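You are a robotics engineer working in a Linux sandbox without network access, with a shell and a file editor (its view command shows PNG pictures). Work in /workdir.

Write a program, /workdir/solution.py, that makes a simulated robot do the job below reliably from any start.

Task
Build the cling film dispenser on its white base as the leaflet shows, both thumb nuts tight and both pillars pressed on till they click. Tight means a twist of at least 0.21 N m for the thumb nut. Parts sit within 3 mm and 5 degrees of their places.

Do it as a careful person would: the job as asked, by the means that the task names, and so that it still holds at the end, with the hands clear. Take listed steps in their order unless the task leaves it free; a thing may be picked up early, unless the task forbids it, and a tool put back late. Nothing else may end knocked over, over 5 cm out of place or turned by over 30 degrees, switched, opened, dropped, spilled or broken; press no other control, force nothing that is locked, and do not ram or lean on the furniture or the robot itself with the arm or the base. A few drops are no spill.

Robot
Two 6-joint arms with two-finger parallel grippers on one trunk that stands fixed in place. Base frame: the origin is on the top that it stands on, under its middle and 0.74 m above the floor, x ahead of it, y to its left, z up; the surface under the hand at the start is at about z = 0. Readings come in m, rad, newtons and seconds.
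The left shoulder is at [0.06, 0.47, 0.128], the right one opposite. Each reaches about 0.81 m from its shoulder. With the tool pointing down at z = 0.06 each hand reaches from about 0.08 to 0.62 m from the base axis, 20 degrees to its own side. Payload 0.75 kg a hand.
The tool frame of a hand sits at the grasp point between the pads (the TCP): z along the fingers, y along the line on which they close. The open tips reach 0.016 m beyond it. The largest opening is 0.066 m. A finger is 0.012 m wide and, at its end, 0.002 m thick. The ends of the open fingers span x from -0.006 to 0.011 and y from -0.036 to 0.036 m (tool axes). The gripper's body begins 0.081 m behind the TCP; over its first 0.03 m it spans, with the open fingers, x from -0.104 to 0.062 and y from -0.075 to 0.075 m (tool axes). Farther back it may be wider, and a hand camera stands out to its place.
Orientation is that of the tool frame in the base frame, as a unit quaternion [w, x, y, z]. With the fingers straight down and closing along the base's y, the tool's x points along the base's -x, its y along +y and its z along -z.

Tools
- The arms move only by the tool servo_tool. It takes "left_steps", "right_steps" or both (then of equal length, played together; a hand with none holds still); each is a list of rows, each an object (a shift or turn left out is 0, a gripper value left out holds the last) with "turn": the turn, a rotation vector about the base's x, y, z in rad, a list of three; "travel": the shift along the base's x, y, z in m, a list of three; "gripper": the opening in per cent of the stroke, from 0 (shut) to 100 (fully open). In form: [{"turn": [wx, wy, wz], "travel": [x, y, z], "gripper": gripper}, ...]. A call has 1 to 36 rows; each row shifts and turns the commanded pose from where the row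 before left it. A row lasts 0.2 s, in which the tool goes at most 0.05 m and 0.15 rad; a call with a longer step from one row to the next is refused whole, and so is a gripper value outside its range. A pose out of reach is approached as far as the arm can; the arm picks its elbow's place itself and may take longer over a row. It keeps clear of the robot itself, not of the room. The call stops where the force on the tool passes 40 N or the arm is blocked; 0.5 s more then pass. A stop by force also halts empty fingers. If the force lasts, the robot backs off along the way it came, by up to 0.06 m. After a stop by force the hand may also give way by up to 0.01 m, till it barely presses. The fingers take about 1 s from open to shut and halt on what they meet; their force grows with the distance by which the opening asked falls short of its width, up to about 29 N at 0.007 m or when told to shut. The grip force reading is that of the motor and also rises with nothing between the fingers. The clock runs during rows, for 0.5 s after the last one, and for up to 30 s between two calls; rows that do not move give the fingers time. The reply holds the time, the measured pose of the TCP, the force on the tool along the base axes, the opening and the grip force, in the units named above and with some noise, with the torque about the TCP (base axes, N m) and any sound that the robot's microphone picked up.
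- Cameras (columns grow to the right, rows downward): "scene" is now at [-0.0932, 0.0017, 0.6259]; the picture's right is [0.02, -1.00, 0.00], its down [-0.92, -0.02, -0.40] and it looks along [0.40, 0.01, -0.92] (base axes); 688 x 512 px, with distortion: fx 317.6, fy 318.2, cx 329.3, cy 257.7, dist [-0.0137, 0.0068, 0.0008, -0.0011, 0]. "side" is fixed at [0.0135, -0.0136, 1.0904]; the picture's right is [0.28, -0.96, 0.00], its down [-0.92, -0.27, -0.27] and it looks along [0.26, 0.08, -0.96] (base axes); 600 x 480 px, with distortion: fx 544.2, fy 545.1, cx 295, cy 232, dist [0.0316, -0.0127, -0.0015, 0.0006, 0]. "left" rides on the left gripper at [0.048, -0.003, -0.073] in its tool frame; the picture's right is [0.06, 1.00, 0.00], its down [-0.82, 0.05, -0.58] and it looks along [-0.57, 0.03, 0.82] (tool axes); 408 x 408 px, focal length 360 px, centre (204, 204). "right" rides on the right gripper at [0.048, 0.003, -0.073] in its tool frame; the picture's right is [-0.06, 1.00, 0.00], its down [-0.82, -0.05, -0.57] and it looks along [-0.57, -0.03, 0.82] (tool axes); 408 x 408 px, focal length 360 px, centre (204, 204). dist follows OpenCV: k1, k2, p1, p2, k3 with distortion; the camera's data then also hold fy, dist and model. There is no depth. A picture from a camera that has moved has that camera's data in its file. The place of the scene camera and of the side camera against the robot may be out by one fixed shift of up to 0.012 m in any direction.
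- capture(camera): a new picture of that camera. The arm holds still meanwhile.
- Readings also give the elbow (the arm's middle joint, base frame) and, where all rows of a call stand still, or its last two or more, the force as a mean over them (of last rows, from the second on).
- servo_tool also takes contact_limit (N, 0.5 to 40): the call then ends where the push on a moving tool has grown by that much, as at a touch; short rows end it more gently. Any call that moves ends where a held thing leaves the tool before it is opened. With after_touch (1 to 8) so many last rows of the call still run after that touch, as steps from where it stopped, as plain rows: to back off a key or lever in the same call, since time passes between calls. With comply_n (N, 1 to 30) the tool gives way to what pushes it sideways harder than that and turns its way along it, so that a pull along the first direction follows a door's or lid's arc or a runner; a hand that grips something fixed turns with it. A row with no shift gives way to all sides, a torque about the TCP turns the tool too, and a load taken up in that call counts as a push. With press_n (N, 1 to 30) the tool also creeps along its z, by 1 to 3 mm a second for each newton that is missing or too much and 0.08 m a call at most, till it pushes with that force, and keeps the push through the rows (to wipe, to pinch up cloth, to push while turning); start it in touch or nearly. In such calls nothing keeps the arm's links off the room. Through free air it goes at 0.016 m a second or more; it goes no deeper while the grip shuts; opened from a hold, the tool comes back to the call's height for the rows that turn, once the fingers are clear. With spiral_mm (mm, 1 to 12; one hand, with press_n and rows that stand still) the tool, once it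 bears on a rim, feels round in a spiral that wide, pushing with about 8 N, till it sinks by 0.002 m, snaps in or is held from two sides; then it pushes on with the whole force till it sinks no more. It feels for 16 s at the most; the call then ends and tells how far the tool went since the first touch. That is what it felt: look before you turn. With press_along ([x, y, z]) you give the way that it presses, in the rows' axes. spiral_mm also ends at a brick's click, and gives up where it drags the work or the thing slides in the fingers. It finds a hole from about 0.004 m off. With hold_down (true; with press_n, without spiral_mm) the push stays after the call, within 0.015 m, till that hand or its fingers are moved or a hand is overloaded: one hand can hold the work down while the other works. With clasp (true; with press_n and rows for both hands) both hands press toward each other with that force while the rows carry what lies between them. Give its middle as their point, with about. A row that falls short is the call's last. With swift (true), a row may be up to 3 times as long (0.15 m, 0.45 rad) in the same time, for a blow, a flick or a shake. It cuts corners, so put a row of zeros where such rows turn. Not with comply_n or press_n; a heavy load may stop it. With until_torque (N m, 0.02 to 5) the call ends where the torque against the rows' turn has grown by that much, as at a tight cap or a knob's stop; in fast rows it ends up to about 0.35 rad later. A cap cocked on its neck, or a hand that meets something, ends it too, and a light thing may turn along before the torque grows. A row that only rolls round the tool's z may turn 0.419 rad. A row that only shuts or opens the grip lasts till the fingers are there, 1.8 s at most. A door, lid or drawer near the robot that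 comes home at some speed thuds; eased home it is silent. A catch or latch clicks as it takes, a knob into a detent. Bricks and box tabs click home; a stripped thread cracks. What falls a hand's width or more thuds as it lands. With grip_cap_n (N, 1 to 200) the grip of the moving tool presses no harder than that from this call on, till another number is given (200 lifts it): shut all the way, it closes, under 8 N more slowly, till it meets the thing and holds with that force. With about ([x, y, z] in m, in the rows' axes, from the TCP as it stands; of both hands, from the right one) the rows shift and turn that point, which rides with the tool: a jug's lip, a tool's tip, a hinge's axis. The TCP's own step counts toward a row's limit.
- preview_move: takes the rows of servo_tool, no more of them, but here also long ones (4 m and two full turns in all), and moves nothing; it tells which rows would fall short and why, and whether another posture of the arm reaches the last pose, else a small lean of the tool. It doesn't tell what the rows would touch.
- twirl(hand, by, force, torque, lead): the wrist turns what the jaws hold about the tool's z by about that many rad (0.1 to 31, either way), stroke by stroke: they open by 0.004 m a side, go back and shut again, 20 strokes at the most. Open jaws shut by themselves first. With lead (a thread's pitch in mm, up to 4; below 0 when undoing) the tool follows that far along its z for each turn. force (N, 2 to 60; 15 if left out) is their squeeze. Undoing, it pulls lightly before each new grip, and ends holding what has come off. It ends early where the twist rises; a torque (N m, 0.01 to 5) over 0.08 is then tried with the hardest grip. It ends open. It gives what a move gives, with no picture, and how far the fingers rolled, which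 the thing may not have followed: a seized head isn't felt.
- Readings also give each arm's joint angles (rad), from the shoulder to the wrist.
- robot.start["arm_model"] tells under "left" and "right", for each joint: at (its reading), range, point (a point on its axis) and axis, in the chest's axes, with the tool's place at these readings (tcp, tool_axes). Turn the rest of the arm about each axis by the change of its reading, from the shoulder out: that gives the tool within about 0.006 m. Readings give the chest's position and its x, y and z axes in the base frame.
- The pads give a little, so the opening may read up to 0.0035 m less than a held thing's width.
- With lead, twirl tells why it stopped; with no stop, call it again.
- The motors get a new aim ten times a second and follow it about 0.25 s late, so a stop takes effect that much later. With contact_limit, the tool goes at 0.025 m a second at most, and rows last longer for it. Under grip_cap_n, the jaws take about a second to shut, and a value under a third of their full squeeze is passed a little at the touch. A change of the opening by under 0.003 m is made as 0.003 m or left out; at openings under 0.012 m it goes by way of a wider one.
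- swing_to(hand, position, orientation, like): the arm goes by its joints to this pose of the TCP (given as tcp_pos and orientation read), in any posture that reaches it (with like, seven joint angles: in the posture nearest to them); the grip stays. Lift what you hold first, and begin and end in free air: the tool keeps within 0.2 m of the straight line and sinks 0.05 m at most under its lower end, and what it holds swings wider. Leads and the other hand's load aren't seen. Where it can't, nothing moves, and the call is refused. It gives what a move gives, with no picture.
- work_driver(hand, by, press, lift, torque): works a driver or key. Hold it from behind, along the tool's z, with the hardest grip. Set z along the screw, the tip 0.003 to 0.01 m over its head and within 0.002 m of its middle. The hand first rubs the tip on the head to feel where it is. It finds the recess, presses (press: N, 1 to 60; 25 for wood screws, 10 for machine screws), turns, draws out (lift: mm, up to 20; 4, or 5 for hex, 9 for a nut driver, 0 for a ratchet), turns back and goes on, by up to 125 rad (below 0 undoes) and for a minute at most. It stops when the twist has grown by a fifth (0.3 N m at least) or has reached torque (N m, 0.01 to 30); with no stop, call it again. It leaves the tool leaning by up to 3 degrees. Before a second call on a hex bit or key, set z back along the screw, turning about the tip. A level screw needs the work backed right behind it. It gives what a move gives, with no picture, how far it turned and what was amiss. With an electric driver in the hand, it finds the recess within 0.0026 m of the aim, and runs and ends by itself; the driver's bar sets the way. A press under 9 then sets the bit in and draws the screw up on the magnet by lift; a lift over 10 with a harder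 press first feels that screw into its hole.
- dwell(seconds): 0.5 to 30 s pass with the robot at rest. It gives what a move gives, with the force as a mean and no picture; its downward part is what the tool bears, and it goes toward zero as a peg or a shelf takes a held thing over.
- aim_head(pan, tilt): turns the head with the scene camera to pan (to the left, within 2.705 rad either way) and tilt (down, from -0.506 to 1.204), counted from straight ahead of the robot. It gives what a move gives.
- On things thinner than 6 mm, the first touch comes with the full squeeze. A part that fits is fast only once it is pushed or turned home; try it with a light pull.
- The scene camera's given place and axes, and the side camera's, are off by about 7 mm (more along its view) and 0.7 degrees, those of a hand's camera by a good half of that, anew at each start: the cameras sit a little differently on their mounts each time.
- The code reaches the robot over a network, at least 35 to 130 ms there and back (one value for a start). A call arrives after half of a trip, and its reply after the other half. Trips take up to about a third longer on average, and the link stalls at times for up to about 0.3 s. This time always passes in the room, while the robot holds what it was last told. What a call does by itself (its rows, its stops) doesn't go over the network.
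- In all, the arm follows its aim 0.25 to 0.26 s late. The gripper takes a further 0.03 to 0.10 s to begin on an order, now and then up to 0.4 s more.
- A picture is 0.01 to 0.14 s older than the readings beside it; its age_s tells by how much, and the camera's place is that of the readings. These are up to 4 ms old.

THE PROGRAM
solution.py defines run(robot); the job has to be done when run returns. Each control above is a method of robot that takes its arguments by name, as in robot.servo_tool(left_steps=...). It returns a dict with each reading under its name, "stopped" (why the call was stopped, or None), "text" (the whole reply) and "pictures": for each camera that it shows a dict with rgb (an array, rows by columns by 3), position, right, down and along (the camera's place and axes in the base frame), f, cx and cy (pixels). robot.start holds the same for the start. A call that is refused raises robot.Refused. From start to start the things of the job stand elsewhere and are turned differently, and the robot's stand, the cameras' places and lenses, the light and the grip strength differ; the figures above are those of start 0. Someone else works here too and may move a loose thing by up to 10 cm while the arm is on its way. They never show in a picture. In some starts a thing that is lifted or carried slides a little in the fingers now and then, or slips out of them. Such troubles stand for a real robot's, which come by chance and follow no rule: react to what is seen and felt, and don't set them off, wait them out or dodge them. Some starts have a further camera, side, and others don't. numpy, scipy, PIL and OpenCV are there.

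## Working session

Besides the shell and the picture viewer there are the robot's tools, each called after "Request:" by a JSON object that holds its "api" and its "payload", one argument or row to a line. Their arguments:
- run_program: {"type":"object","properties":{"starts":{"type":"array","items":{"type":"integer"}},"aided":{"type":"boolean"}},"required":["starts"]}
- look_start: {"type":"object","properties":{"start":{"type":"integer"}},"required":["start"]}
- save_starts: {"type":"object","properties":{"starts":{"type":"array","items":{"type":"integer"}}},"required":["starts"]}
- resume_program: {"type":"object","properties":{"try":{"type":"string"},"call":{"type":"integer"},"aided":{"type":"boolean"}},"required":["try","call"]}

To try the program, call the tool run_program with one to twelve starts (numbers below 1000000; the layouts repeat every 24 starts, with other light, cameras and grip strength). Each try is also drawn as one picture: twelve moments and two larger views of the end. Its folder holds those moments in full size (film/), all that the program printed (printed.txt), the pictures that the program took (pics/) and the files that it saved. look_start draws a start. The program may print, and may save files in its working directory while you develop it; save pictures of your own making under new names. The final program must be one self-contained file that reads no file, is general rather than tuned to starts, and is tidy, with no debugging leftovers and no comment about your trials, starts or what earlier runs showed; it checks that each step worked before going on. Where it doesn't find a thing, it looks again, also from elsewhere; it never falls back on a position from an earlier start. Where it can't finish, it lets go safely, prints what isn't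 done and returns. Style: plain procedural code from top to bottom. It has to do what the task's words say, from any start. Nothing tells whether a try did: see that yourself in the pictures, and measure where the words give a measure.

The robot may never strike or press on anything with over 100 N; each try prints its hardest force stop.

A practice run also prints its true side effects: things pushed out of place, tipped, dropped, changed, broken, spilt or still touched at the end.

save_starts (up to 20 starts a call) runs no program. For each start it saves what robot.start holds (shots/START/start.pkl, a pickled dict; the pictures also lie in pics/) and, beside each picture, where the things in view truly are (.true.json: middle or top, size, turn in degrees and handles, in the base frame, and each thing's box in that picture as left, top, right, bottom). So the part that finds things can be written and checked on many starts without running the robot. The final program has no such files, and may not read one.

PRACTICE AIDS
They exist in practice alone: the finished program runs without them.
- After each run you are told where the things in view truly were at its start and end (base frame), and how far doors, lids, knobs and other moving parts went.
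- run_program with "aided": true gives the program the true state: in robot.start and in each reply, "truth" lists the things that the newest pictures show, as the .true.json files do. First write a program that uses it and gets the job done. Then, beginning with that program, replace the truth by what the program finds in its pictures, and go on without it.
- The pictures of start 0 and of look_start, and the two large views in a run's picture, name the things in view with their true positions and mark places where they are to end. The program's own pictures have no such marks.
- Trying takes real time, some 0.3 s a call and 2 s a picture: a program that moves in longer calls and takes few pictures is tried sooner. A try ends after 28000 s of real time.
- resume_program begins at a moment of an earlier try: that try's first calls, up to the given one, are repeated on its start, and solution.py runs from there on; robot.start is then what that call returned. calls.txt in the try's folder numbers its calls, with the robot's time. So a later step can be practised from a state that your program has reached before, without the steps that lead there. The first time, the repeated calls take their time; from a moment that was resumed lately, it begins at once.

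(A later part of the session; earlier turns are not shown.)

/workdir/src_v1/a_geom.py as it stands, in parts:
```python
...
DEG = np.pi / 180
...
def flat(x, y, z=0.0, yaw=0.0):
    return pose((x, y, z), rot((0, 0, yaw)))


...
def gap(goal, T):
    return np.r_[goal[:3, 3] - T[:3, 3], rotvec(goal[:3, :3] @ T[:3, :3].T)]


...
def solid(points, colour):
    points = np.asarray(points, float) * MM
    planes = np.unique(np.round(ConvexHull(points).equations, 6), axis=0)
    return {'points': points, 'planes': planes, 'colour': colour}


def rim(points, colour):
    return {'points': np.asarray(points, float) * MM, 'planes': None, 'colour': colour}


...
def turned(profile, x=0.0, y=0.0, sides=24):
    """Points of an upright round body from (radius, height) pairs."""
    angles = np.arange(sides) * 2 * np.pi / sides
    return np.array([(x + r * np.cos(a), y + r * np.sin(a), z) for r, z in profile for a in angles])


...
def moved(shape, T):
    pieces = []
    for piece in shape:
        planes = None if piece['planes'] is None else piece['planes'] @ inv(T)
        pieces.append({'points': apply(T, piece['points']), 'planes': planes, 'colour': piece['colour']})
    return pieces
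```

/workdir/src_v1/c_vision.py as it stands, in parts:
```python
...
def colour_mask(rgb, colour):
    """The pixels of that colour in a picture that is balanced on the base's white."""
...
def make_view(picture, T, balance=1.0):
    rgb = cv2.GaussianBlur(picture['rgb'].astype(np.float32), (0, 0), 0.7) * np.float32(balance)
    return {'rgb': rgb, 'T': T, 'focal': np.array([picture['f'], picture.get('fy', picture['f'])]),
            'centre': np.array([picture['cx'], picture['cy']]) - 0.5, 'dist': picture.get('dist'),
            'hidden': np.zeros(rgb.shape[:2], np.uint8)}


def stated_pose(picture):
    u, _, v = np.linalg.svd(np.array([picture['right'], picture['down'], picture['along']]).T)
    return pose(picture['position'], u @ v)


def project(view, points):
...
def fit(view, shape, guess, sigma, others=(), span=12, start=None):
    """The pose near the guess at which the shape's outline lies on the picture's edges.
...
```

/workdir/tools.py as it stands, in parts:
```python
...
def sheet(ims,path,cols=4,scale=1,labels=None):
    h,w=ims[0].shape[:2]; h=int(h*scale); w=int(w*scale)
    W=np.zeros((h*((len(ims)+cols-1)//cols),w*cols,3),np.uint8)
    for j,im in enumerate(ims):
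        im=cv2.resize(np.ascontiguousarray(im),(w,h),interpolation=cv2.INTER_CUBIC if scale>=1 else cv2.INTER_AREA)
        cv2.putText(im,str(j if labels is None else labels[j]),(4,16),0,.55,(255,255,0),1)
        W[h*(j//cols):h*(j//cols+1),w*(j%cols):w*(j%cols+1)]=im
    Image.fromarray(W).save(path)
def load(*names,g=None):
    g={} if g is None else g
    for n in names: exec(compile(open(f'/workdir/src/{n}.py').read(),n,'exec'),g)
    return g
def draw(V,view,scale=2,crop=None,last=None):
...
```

View /workdir/v/a.png

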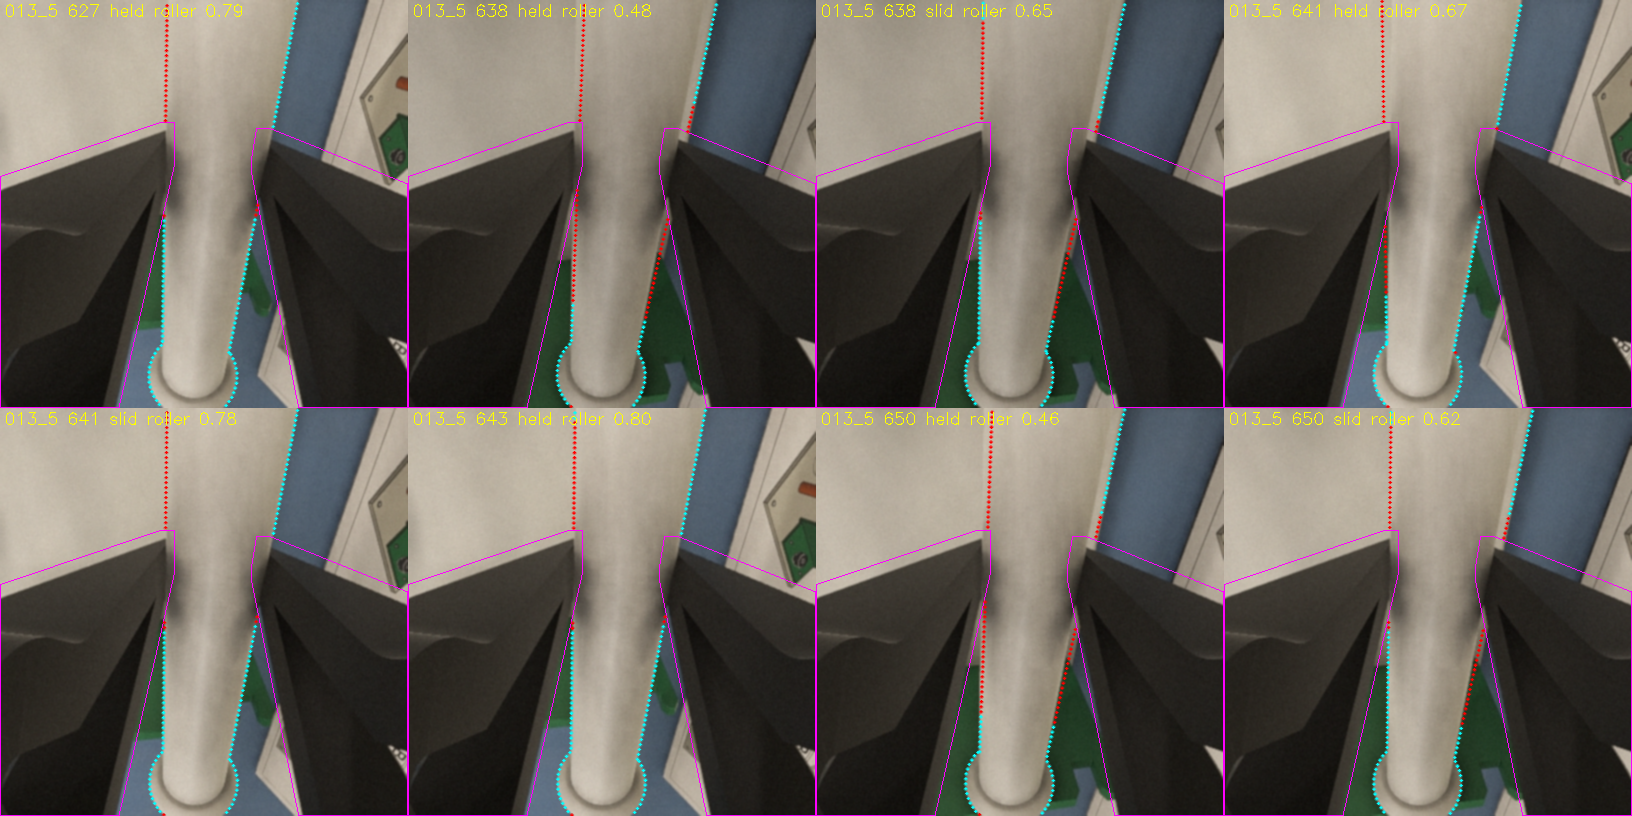

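```bash
cd /workdir; for s in 1 2 3 4 6 7 8; do grep -B1 "^SLID" runs/013_start$s/printed.txt | grep held | sed "s/^/$s/" | cut -c1-140; done
```

```text
1  held nut 0.72 [ 0.48 -0.07  0.44] [ 0.14 -0.25 -0.5 ] loose 0.91 [ 0.03 -0.09  1.39] [-0.09 -2.55  0.07] w 27.5
1  held nut 0.68 [-0.24  0.23  0.85] [-0.21 -0.56 -0.01] loose 0.81 [0.13 0.28 0.86] [-0.3  -2.99  0.22] w 27.5
1  held nut 0.80 [-0.04 -0.03  0.2 ] [-0.24 -0.31  0.2 ] loose 0.90 [ 0.57 -0.04 -0.16] [-0.28 -2.29  0.15] w 27.5
2  held bracket 0.81 [-0.15 -0.67 -0.62] [-1.46  0.15 -0.38] loose 0.82 [-0.74 -0.48 -6.3 ] [ 0.26  1.24 -1.21] w 5.5
2  held nut 0.60 [-0.39 -0.08  0.5 ] [ 0.22 -0.4  -0.31] loose 0.70 [ 0.39 -0.02 -0.17] [ 0.16 -3.75 -0.28] w 27.6
2  held roller 0.46 [ 0.03  1.37 -0.34] [-0.17  0.69  1.08] loose 0.62 [-0.51  0.51 -4.23] [-0.04  3.28  0.39] w 22.8
2  held roller 0.68 [-0.12 -1.24  0.7 ] [ 0.08 -0.32 -0.95] loose 0.77 [ 0.53 -0.5   4.32] [ 0.05 -2.96 -0.38] w 22.8
2  held roller 0.41 [ 0.01  1.5  -0.37] [-0.22  0.51  1.05] loose 0.60 [-0.86  0.52 -4.48] [-0.05  3.36  0.37] w 22.8
2  held roller 0.67 [-0.04 -1.31  0.67] [ 0.07 -0.31 -1.  ] loose 0.77 [ 0.8  -0.52  4.5 ] [ 0.03 -3.08 -0.39] w 22.8
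2  held roller 0.44 [-0.17  0.16 -0.23] [-0.05 -0.49 -1.96] loose 0.77 [ 0.66  0.07 -0.73] [ 0.02 -7.45 -0.64] w 22.8
2  held film 0.44 [-0.    0.01 -0.5 ] [ 0.08 -0.24 -0.16] loose 0.59 [-1.02  0.8  -3.67] [-0.11  2.78  0.66] w 59.3
3  held bracket 0.81 [0.84 0.33 0.73] [ 1.06  0.6  -0.37] loose 0.88 [0.52 0.2  3.85] [ 0.14  0.53 -0.19] w 5.6
3  held nut 0.81 [-0.04 -0.08  0.88] [ 0.06 -0.26  0.33] loose 0.92 [ 0.2  -0.05  1.29] [ 0.   -3.03 -0.14] w 27.6
4  held bracket 0.79 [-0.17 -0.04 -0.14] [-0.19 -0.36  0.18] loose 0.92 [ 0.41 -0.3   0.01] [-0.39 -0.61  0.33] w 5.6
4  held bracket 0.43 [0.38 0.23 0.45] [-0.96  0.6   0.09] loose 0.55 [-2.87 -1.12 11.79] [ 1.55 -3.17 -1.75] w 5.6
4  held bracket 0.58 [-0.22 -0.24  0.46] [-0.01 -0.59 -0.39] loose 0.77 [ 3.26 -0.36  3.3 ] [0.66 1.1  0.55] w 5.6
4  held bracket 0.37 [-0.23 -0.23 -0.3 ] [ 0.8  -0.48  0.17] loose 0.80 [-4.52  0.28 -6.15] [-0.41 -0.88  0.01] w 5.6
4  held bracket 0.80 [-0.01  0.01  0.02] [-0.04  0.05 -0.06] loose 0.81 [ 3.56 -0.07  0.79] [0.1  1.52 0.63] w 5.6
4  held bracket 0.77 [-0.1   0.09 -0.29] [ 0.08 -0.07  0.05] loose 0.78 [-4.1   0.1  -1.25] [-0.15 -1.14 -0.48] w 5.6
4  held bracket 0.79 [-0.08 -0.03  0.09] [-0.04 -0.09 -0.09] loose 0.78 [ 3.62 -0.06  0.86] [0.13 1.28 0.55] w 5.6
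4  held nut 0.68 [0.54 0.3  0.94] [ 0.04  0.31 -0.24] loose 0.91 [-0.57  0.14  2.76] [ 0.14 -1.67 -0.49] w 27.7
4  held nut 0.56 [ 0.81 -0.22  0.63] [-0.02  0.11  0.  ] loose 0.74 [-0.27 -0.09  2.52] [-0.07 -2.97  0.1 ] w 27.7
7  held bracket 0.68 [0.19 0.06 0.51] [ 0.06 -0.05  0.03] loose 0.93 [ 1.56 -0.73  5.29] [ 1.   -1.76 -0.7 ] w 5.5
7  held nut 0.74 [-0.08 -0.05  0.6 ] [ 0.18 -0.32  0.04] loose 0.86 [ 0.26 -0.09  0.63] [ 0.12 -2.32 -0.22] w 28.3
7  held nut 0.75 [-0.25 -0.02  0.69] [ 0.1  -0.36 -0.36] loose 0.86 [0.25 0.   0.62] [ 0.05 -3.09 -0.31] w 27.7
7  held nut 0.77 [ 0.11 -0.01 -0.12] [-0.03 -0.24 -0.34] loose 0.91 [ 0.77 -0.   -0.5 ] [ 0.09 -2.21 -0.46] w 27.6
8  held nut 0.64 [0.37 0.01 0.23] [-0.05 -0.09  0.07] loose 0.91 [-0.16 -0.06  1.17] [-0.09 -2.96  0.47] w 28.3
8  held nut 0.64 [ 0.24 -0.05  0.62] [-0.13 -0.47  0.44] loose 0.77 [ 0.37 -0.05  0.74] [ 0.04 -3.3   0.31] w 27.9
```

```bash
cd /workdir; python - <<'E'
from tools import *
V=load('a_geom','c_vision')
ims=[];lab=[]
for run,tag,k in (('1','held nut',0),('1','slid nut',0),('8','held nut',0),('8','slid nut',0),('3','locate nut',0),('3','seated nut',0)):
    C,L,I,cell=pickle.load(open(f'runs/013_start{run}/log.pkl','rb'))
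    x=[x for x in I if tag in x[1]][k]; v=dict(x[2]); v['rgb']=255*(v['rgb']/255.)**.55
    p=V['project'](v,V['apply'](v['last'][6],v['last'][0])); c=(p.max(0)+p.min(0))/2
    im=draw(V,v,4); h=max(p.max(0)-p.min(0))*.75*4
    ims.append(cv2.resize(cv2.getRectSubPix(im,(int(2*h),int(2*h)),tuple(map(float,c*4))),(500,500))); lab.append(run+' '+x[1])
sheet(ims,'v/a.png',cols=3,labels=lab)
E
```

```text
(no output)
```

View /workdir/v/a.png

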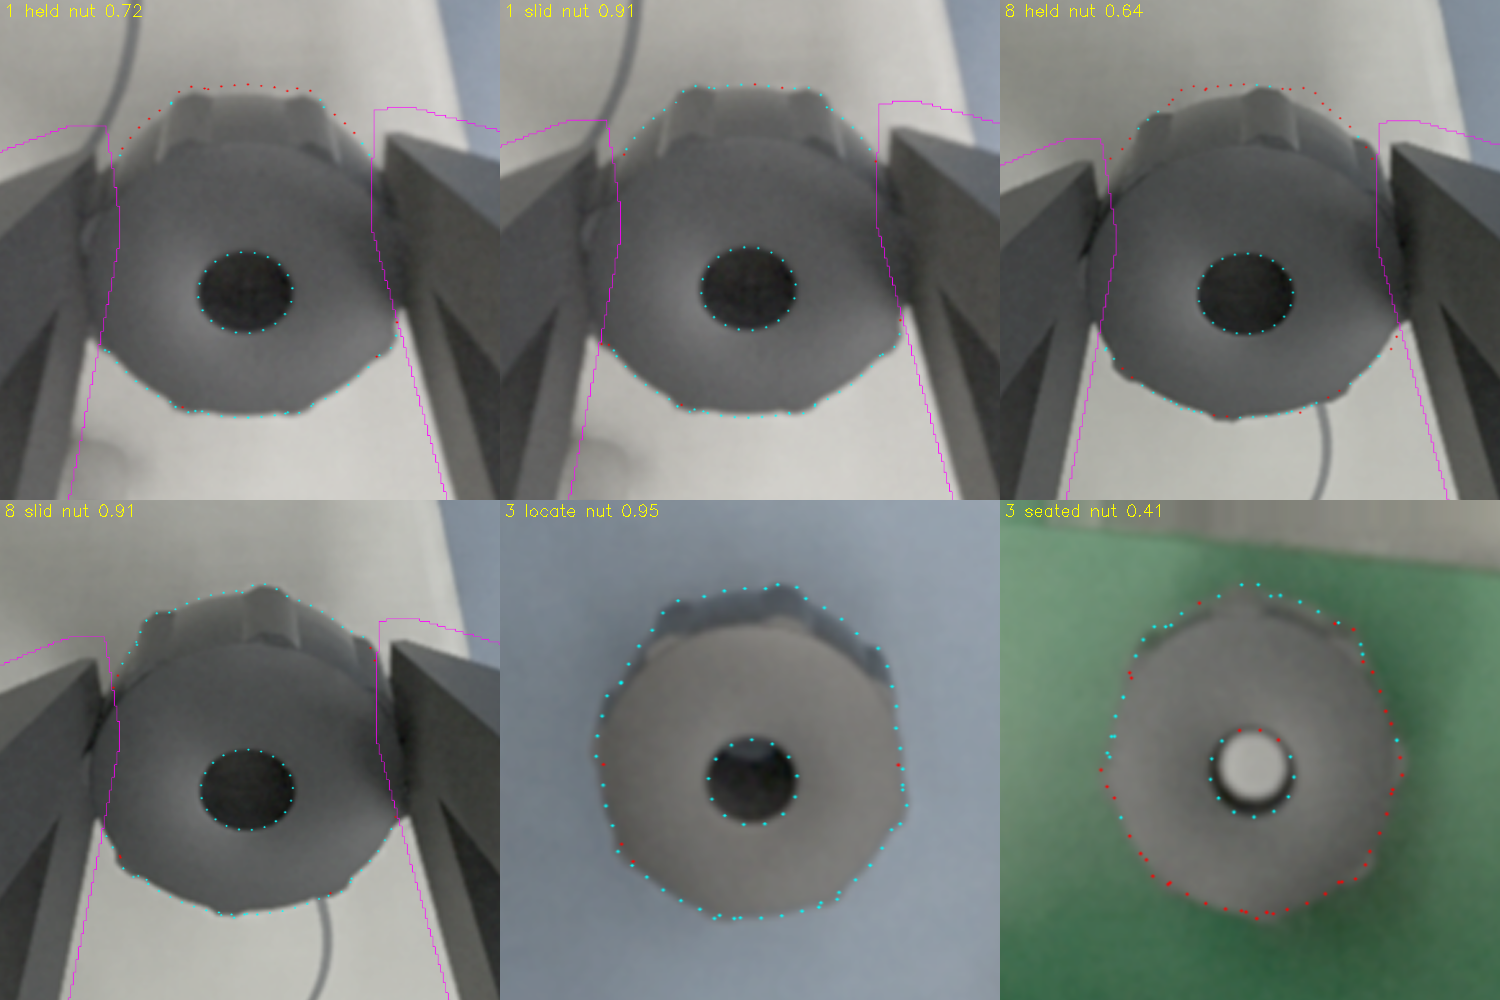

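```bash
cd /workdir; cat > an17.py <<'E'
from tools import *
V=load('a_geom','b_shapes','c_vision'); globals().update(V)
np.set_printoptions(precision=2,suppress=True,linewidth=200)
old=V['colour_score']
def cs(rgb,c):
    total=rgb.sum(-1)+25
    if c=='black': return -(rgb.max(-1)-rgb.min(-1))/total/0.1-np.log(total)/0.8
    return old(rgb,c)
def nut(z0,r0):
    ribs = [solid(turned([(2.4, r0), (2.4, 18.3)], x, y, 10), 'black') for x, y, _ in turned([(12.6, 0)], sides=8)]
    return [solid(turned([(14.05, z0), (14.05, 19)], sides=32), 'black'), rim(turned([(4.2, 19)]), 'hole')] + ribs
D=[]
for r in range(1,9):
    C,L,I,cell=pickle.load(open(f'runs/013_start{r}/log.pkl','rb'))
    D+=[(r,)+x for x in I if 'nut' in x[1] and 'slid' not in x[1] and 'last' in x[2] and float(x[1].split()[-1])>.3]
def go(view,sh,T,sig):
    return max([fit(view,moved(sh,flat(0,0,0,t*DEG)),T,sig,span=6) for t in range(0,45,9)],key=lambda e:e[1])
V['colour_score']=cs
H=[d for d in D if 'held' in d[2]]
first=[]
for r in range(1,9):
    h=[d for d in H if d[0]==r]; first+=h[:1]
for z0,r0 in ((5,5.5),(6,6.3),(6,6.8),(6.5,7),(7,7.3)):
    res=[]
    for r,c,tag,view in first:
        T0=view['last'][6]; T,s,_=go(view,nut(z0,r0),T0,[.003]*3+[.1,.1,.02])
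        g=gap(T,T0); a=view['T'][:3,0]
        res.append((s,g[3:]@a/DEG,np.sqrt(np.mean(np.clip(view['last'][5],-1.5,1.5)**2)))); view['last']=view['last'][:6]+(T0,)
    print(z0,r0,np.mean(res,0),np.array(res)[:,1])
for name,f in (('old',old),('new',cs)):
    V['colour_score']=f
    for k in ('locate','seated'):
        out=[]
        for r,c,tag,view in D:
            if k in tag:
                T0=view['last'][6]; out.append(go(view,nut(6,6.5),T0,[.002]*3+[.01,.01,.02])[1]); view['last']=view['last'][:6]+(T0,)
        print(name,k,np.array(out))
E
python an17.py
```

```text
5 5.5 [ 0.71 -1.61  1.  ] [-0.51 -3.45 -1.85 -0.51 -1.94  0.82 -2.71 -2.74]
6 6.3 [ 0.74 -1.16  0.99] [-0.55 -3.54 -0.85  0.16 -0.81 -0.03 -1.71 -1.93]
6 6.8 [ 0.73 -0.94  1.  ] [-0.8  -3.25 -1.02  0.6  -0.89  0.73 -1.42 -1.45]
6.5 7 [ 0.72 -0.58  1.  ] [-0.71 -3.7  -0.45  1.6  -0.77  0.63 -0.19 -1.07]
7 7.3 [ 0.73 -0.56  1.  ] [-0.85 -2.5   0.02  1.17 -0.31  0.23 -1.18 -1.07]
old locate [0.67 0.23 0.76 0.84 0.7  0.67 0.6  0.81 0.43 0.7  0.42 0.71 0.85 0.78 0.61 0.44 0.68 0.72 0.33]
old seated [0.77 0.83 0.65 0.71 0.38 0.38 0.35 0.39 0.62 0.55 0.69 0.51 0.7  0.76]
new locate [0.87 0.36 0.85 0.85 0.74 0.91 0.77 0.8  0.86 0.86 0.89 0.85 0.85 0.88 0.63 0.65 0.87 0.78 0.41]
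new seated [0.86 0.88 0.82 0.89 0.85 0.68 0.83 0.84 0.82 0.84 0.87 0.86 0.88 0.92]
```

```bash
cd /workdir; sed -i 's/^def go(view/for d in D: d[3]["rgb"]=d[3]["rgb"].astype(np.float32)\ndef go(view/' an17.py; python an17.py
```

```text
5 5.5 [ 0.89 -1.66  0.96] [-2.34  0.78 -2.75 -1.99 -2.26  0.14 -1.99 -2.84]
6 6.3 [ 0.9  -1.17  0.94] [-1.73  0.66 -2.15 -1.26 -1.61  0.1  -1.24 -2.15]
6 6.8 [ 0.9  -0.99  0.95] [-1.59  1.08 -1.95 -1.02 -1.36  0.11 -1.22 -1.94]
6.5 7 [ 0.9  -0.81  0.94] [-1.33  0.76 -1.6  -0.73 -1.12  0.22 -0.95 -1.73]
7 7.3 [ 0.89 -0.44  0.93] [-0.95  1.2  -1.11 -0.36 -0.78  0.3  -0.52 -1.3 ]
old locate [0.95 0.9  0.92 0.94 0.86 0.99 0.86 0.91 0.94 0.92 1.   0.84 0.95 0.97 0.71 0.68 0.94 0.83 0.96]
old seated [0.84 0.82 0.66 0.7  0.4  0.4  0.35 0.38 0.71 0.65 0.7  0.55 0.77 0.78]
new locate [0.96 0.88 0.9  0.97 0.88 0.99 0.87 0.93 0.94 0.92 0.99 0.89 0.96 0.99 0.75 0.69 0.94 0.88 0.99]
new seated [0.91 0.91 0.84 0.86 0.87 0.73 0.83 0.84 0.86 0.88 0.9  0.87 0.92 0.91]
```

```bash
cd /workdir; grep -E "^survey|^carry|locate" runs/013_start8/printed.txt | cut -c1-200 | sed -n 8,30p; python - <<'E'
from tools import *
V=load('a_geom','b_shapes','c_vision'); globals().update(V)
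C,L,I,cell=pickle.load(open('runs/013_start8/log.pkl','rb'))
ims=[]
for i,(n,kw,r) in enumerate(C):
    if n=='capture' and kw['camera']=='scene' and 330<i<345:
        p=r['pictures']['scene']; v=make_view(p,stated_pose(p)@cell['scene_error'],cell['balance'])
        ims+=[np.clip(v['rgb'],0,255).astype(np.uint8), np.dstack([colour_mask(v['rgb'],'black')*255]*3).astype(np.uint8)]
        print(project(v,np.array([[.115,-.063,.01],[-.002,-.604,0]])))
sheet(ims[-2:],'v/a.png',cols=2,scale=1.1)
E
```

```text
survey rin(276,-403,53) bra(442,-311,-151) pil(136,-230,0) pil(267,-194,0) nut(86,-148,-1) nut(204,-184,0) rod(414,350,72) rod(248,400,72) fil(482,325,72) rol(300,380,72) rol(360,362,72)
carry right bracket cost 0.8  lean -10.0 q [ 0.39  0.19  1.86  0.01  0.91 -0.14] [ 1.01  0.58  1.22 -0.17  1.26  1.03] 86
  locate bracket 0.95 [ 0.21  2.12 -0.56] [0.28 0.28 0.5 ] sd [0.33 0.12 0.64]
survey rin(276,-403,53) pil(136,-230,0) pil(267,-194,0) nut(86,-148,-1) nut(204,-184,1) rod(414,349,71) rod(249,403,72) fil(482,325,72) rol(300,380,72) rol(360,362,72)
carry left nut cost 7.3  lean -23.0 q [1.47 0.84 1.   0.27 0.94 2.41] [0.6  0.22 2.02 0.5  0.68 1.85] 113
  locate nut 0.00 [-0.14 -0.08 -0.  ] [ 0. -0.  0.] sd [6.2  6.52 1.2 ]
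survey rin(276,-403,53) pil(136,-230,0) pil(267,-194,0) nut(204,-184,1) nut(-2,-604,-1) rod(414,350,72) rod(249,403,72) fil(482,325,72) rol(300,380,72) rol(360,362,72)
carry right nut cost 2.1 relay lean 0.0 q [ 1.1   0.12  2.16 -0.02  0.86 -0.25] [ 1.27  0.64  1.28 -0.02  1.23 -0.05] 121
  locate nut 0.81 [ 1.41 -0.91  1.81] [ 0.07  0.03 -2.53] sd [0.16 0.33 0.65]
survey rin(276,-403,53) pil(136,-230,0) pil(267,-194,0) nut(-2,-604,-1) rod(413,349,72) rod(248,402,72) fil(482,326,72) rol(300,380,72) rol(360,362,72)
carry left nut cost 3.5  lean 0.0 q [ 1.28  0.54  1.45 -0.04  1.12  0.02] [ 0.77  0.33  1.78 -0.04  0.99 -0.49] 145
  locate nut 0.95 [-0.23  1.11  1.42] [-0.09  0.04 -2.82] sd [0.13 0.26 0.57]
survey rin(276,-403,53) pil(136,-230,0) pil(267,-194,0) nut(-2,-604,-1) rod(413,349,72) rod(249,403,72) fil(482,325,72) rol(300,380,72) rol(360,362,72)
carry right nut cost 4.9  lean -12.0 q [-2.02 -0.26  2.63  0.02  0.98  0.06] [ 0.95  0.69  1.18 -0.14  1.45 -0.61] 331
  locate nut 0.12 [10.43 -7.27  0.03] [ 0.    0.   -0.19] sd [0.51 0.23 1.19]
survey rin(276,-403,53) pil(137,-230,0) pil(267,-194,0) nut(-2,-604,0) rod(414,350,72) rod(249,403,72) fil(482,325,72) rol(300,380,72) rol(360,362,72)
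carry right nut cost 4.9  lean -12.0 q [-2.02 -0.25  2.63  0.01  0.98  0.06] [ 0.95  0.69  1.18 -0.14  1.45 -0.61] 339
  locate nut 0.09 [-0.2  -6.35  0.02] [ 0.   -0.   -0.23] sd [0.99 0.41 1.2 ]
survey rin(276,-403,53) pil(136,-230,0) pil(267,-194,0) nut(-2,-604,-1) rod(413,349,71) rod(249,402,72) fil(482,325,72) rol(300,380,72) rol(360,362,72)
carry right nut cost 4.9  lean -12.0 q [-2.02 -0.26  2.63  0.01  0.98  0.06] [ 0.95  0.69  1.18 -0.14  1.45 -0.61] 347
  locate nut 0.10 [ 0.58 -6.23  0.02] [ 0.   -0.   -0.31] sd [0.75 0.44 1.2 ]
survey rin(276,-403,53) pil(136,-230,0) pil(267,-194,0) nut(-1,-604,-1) rod(414,350,72) rod(249,402,72) fil(482,325,72) rol(300,380,72) rol(360,362,72)
carry right nut cost 4.9  lean -12.0 q [-2.02 -0.26  2.63  0.02  0.98  0.06] [ 0.95  0.69  1.18 -0.14  1.45 -0.61] 355
[[364.44372009 342.02659948]
 [673.0670222  415.21093408]]
```

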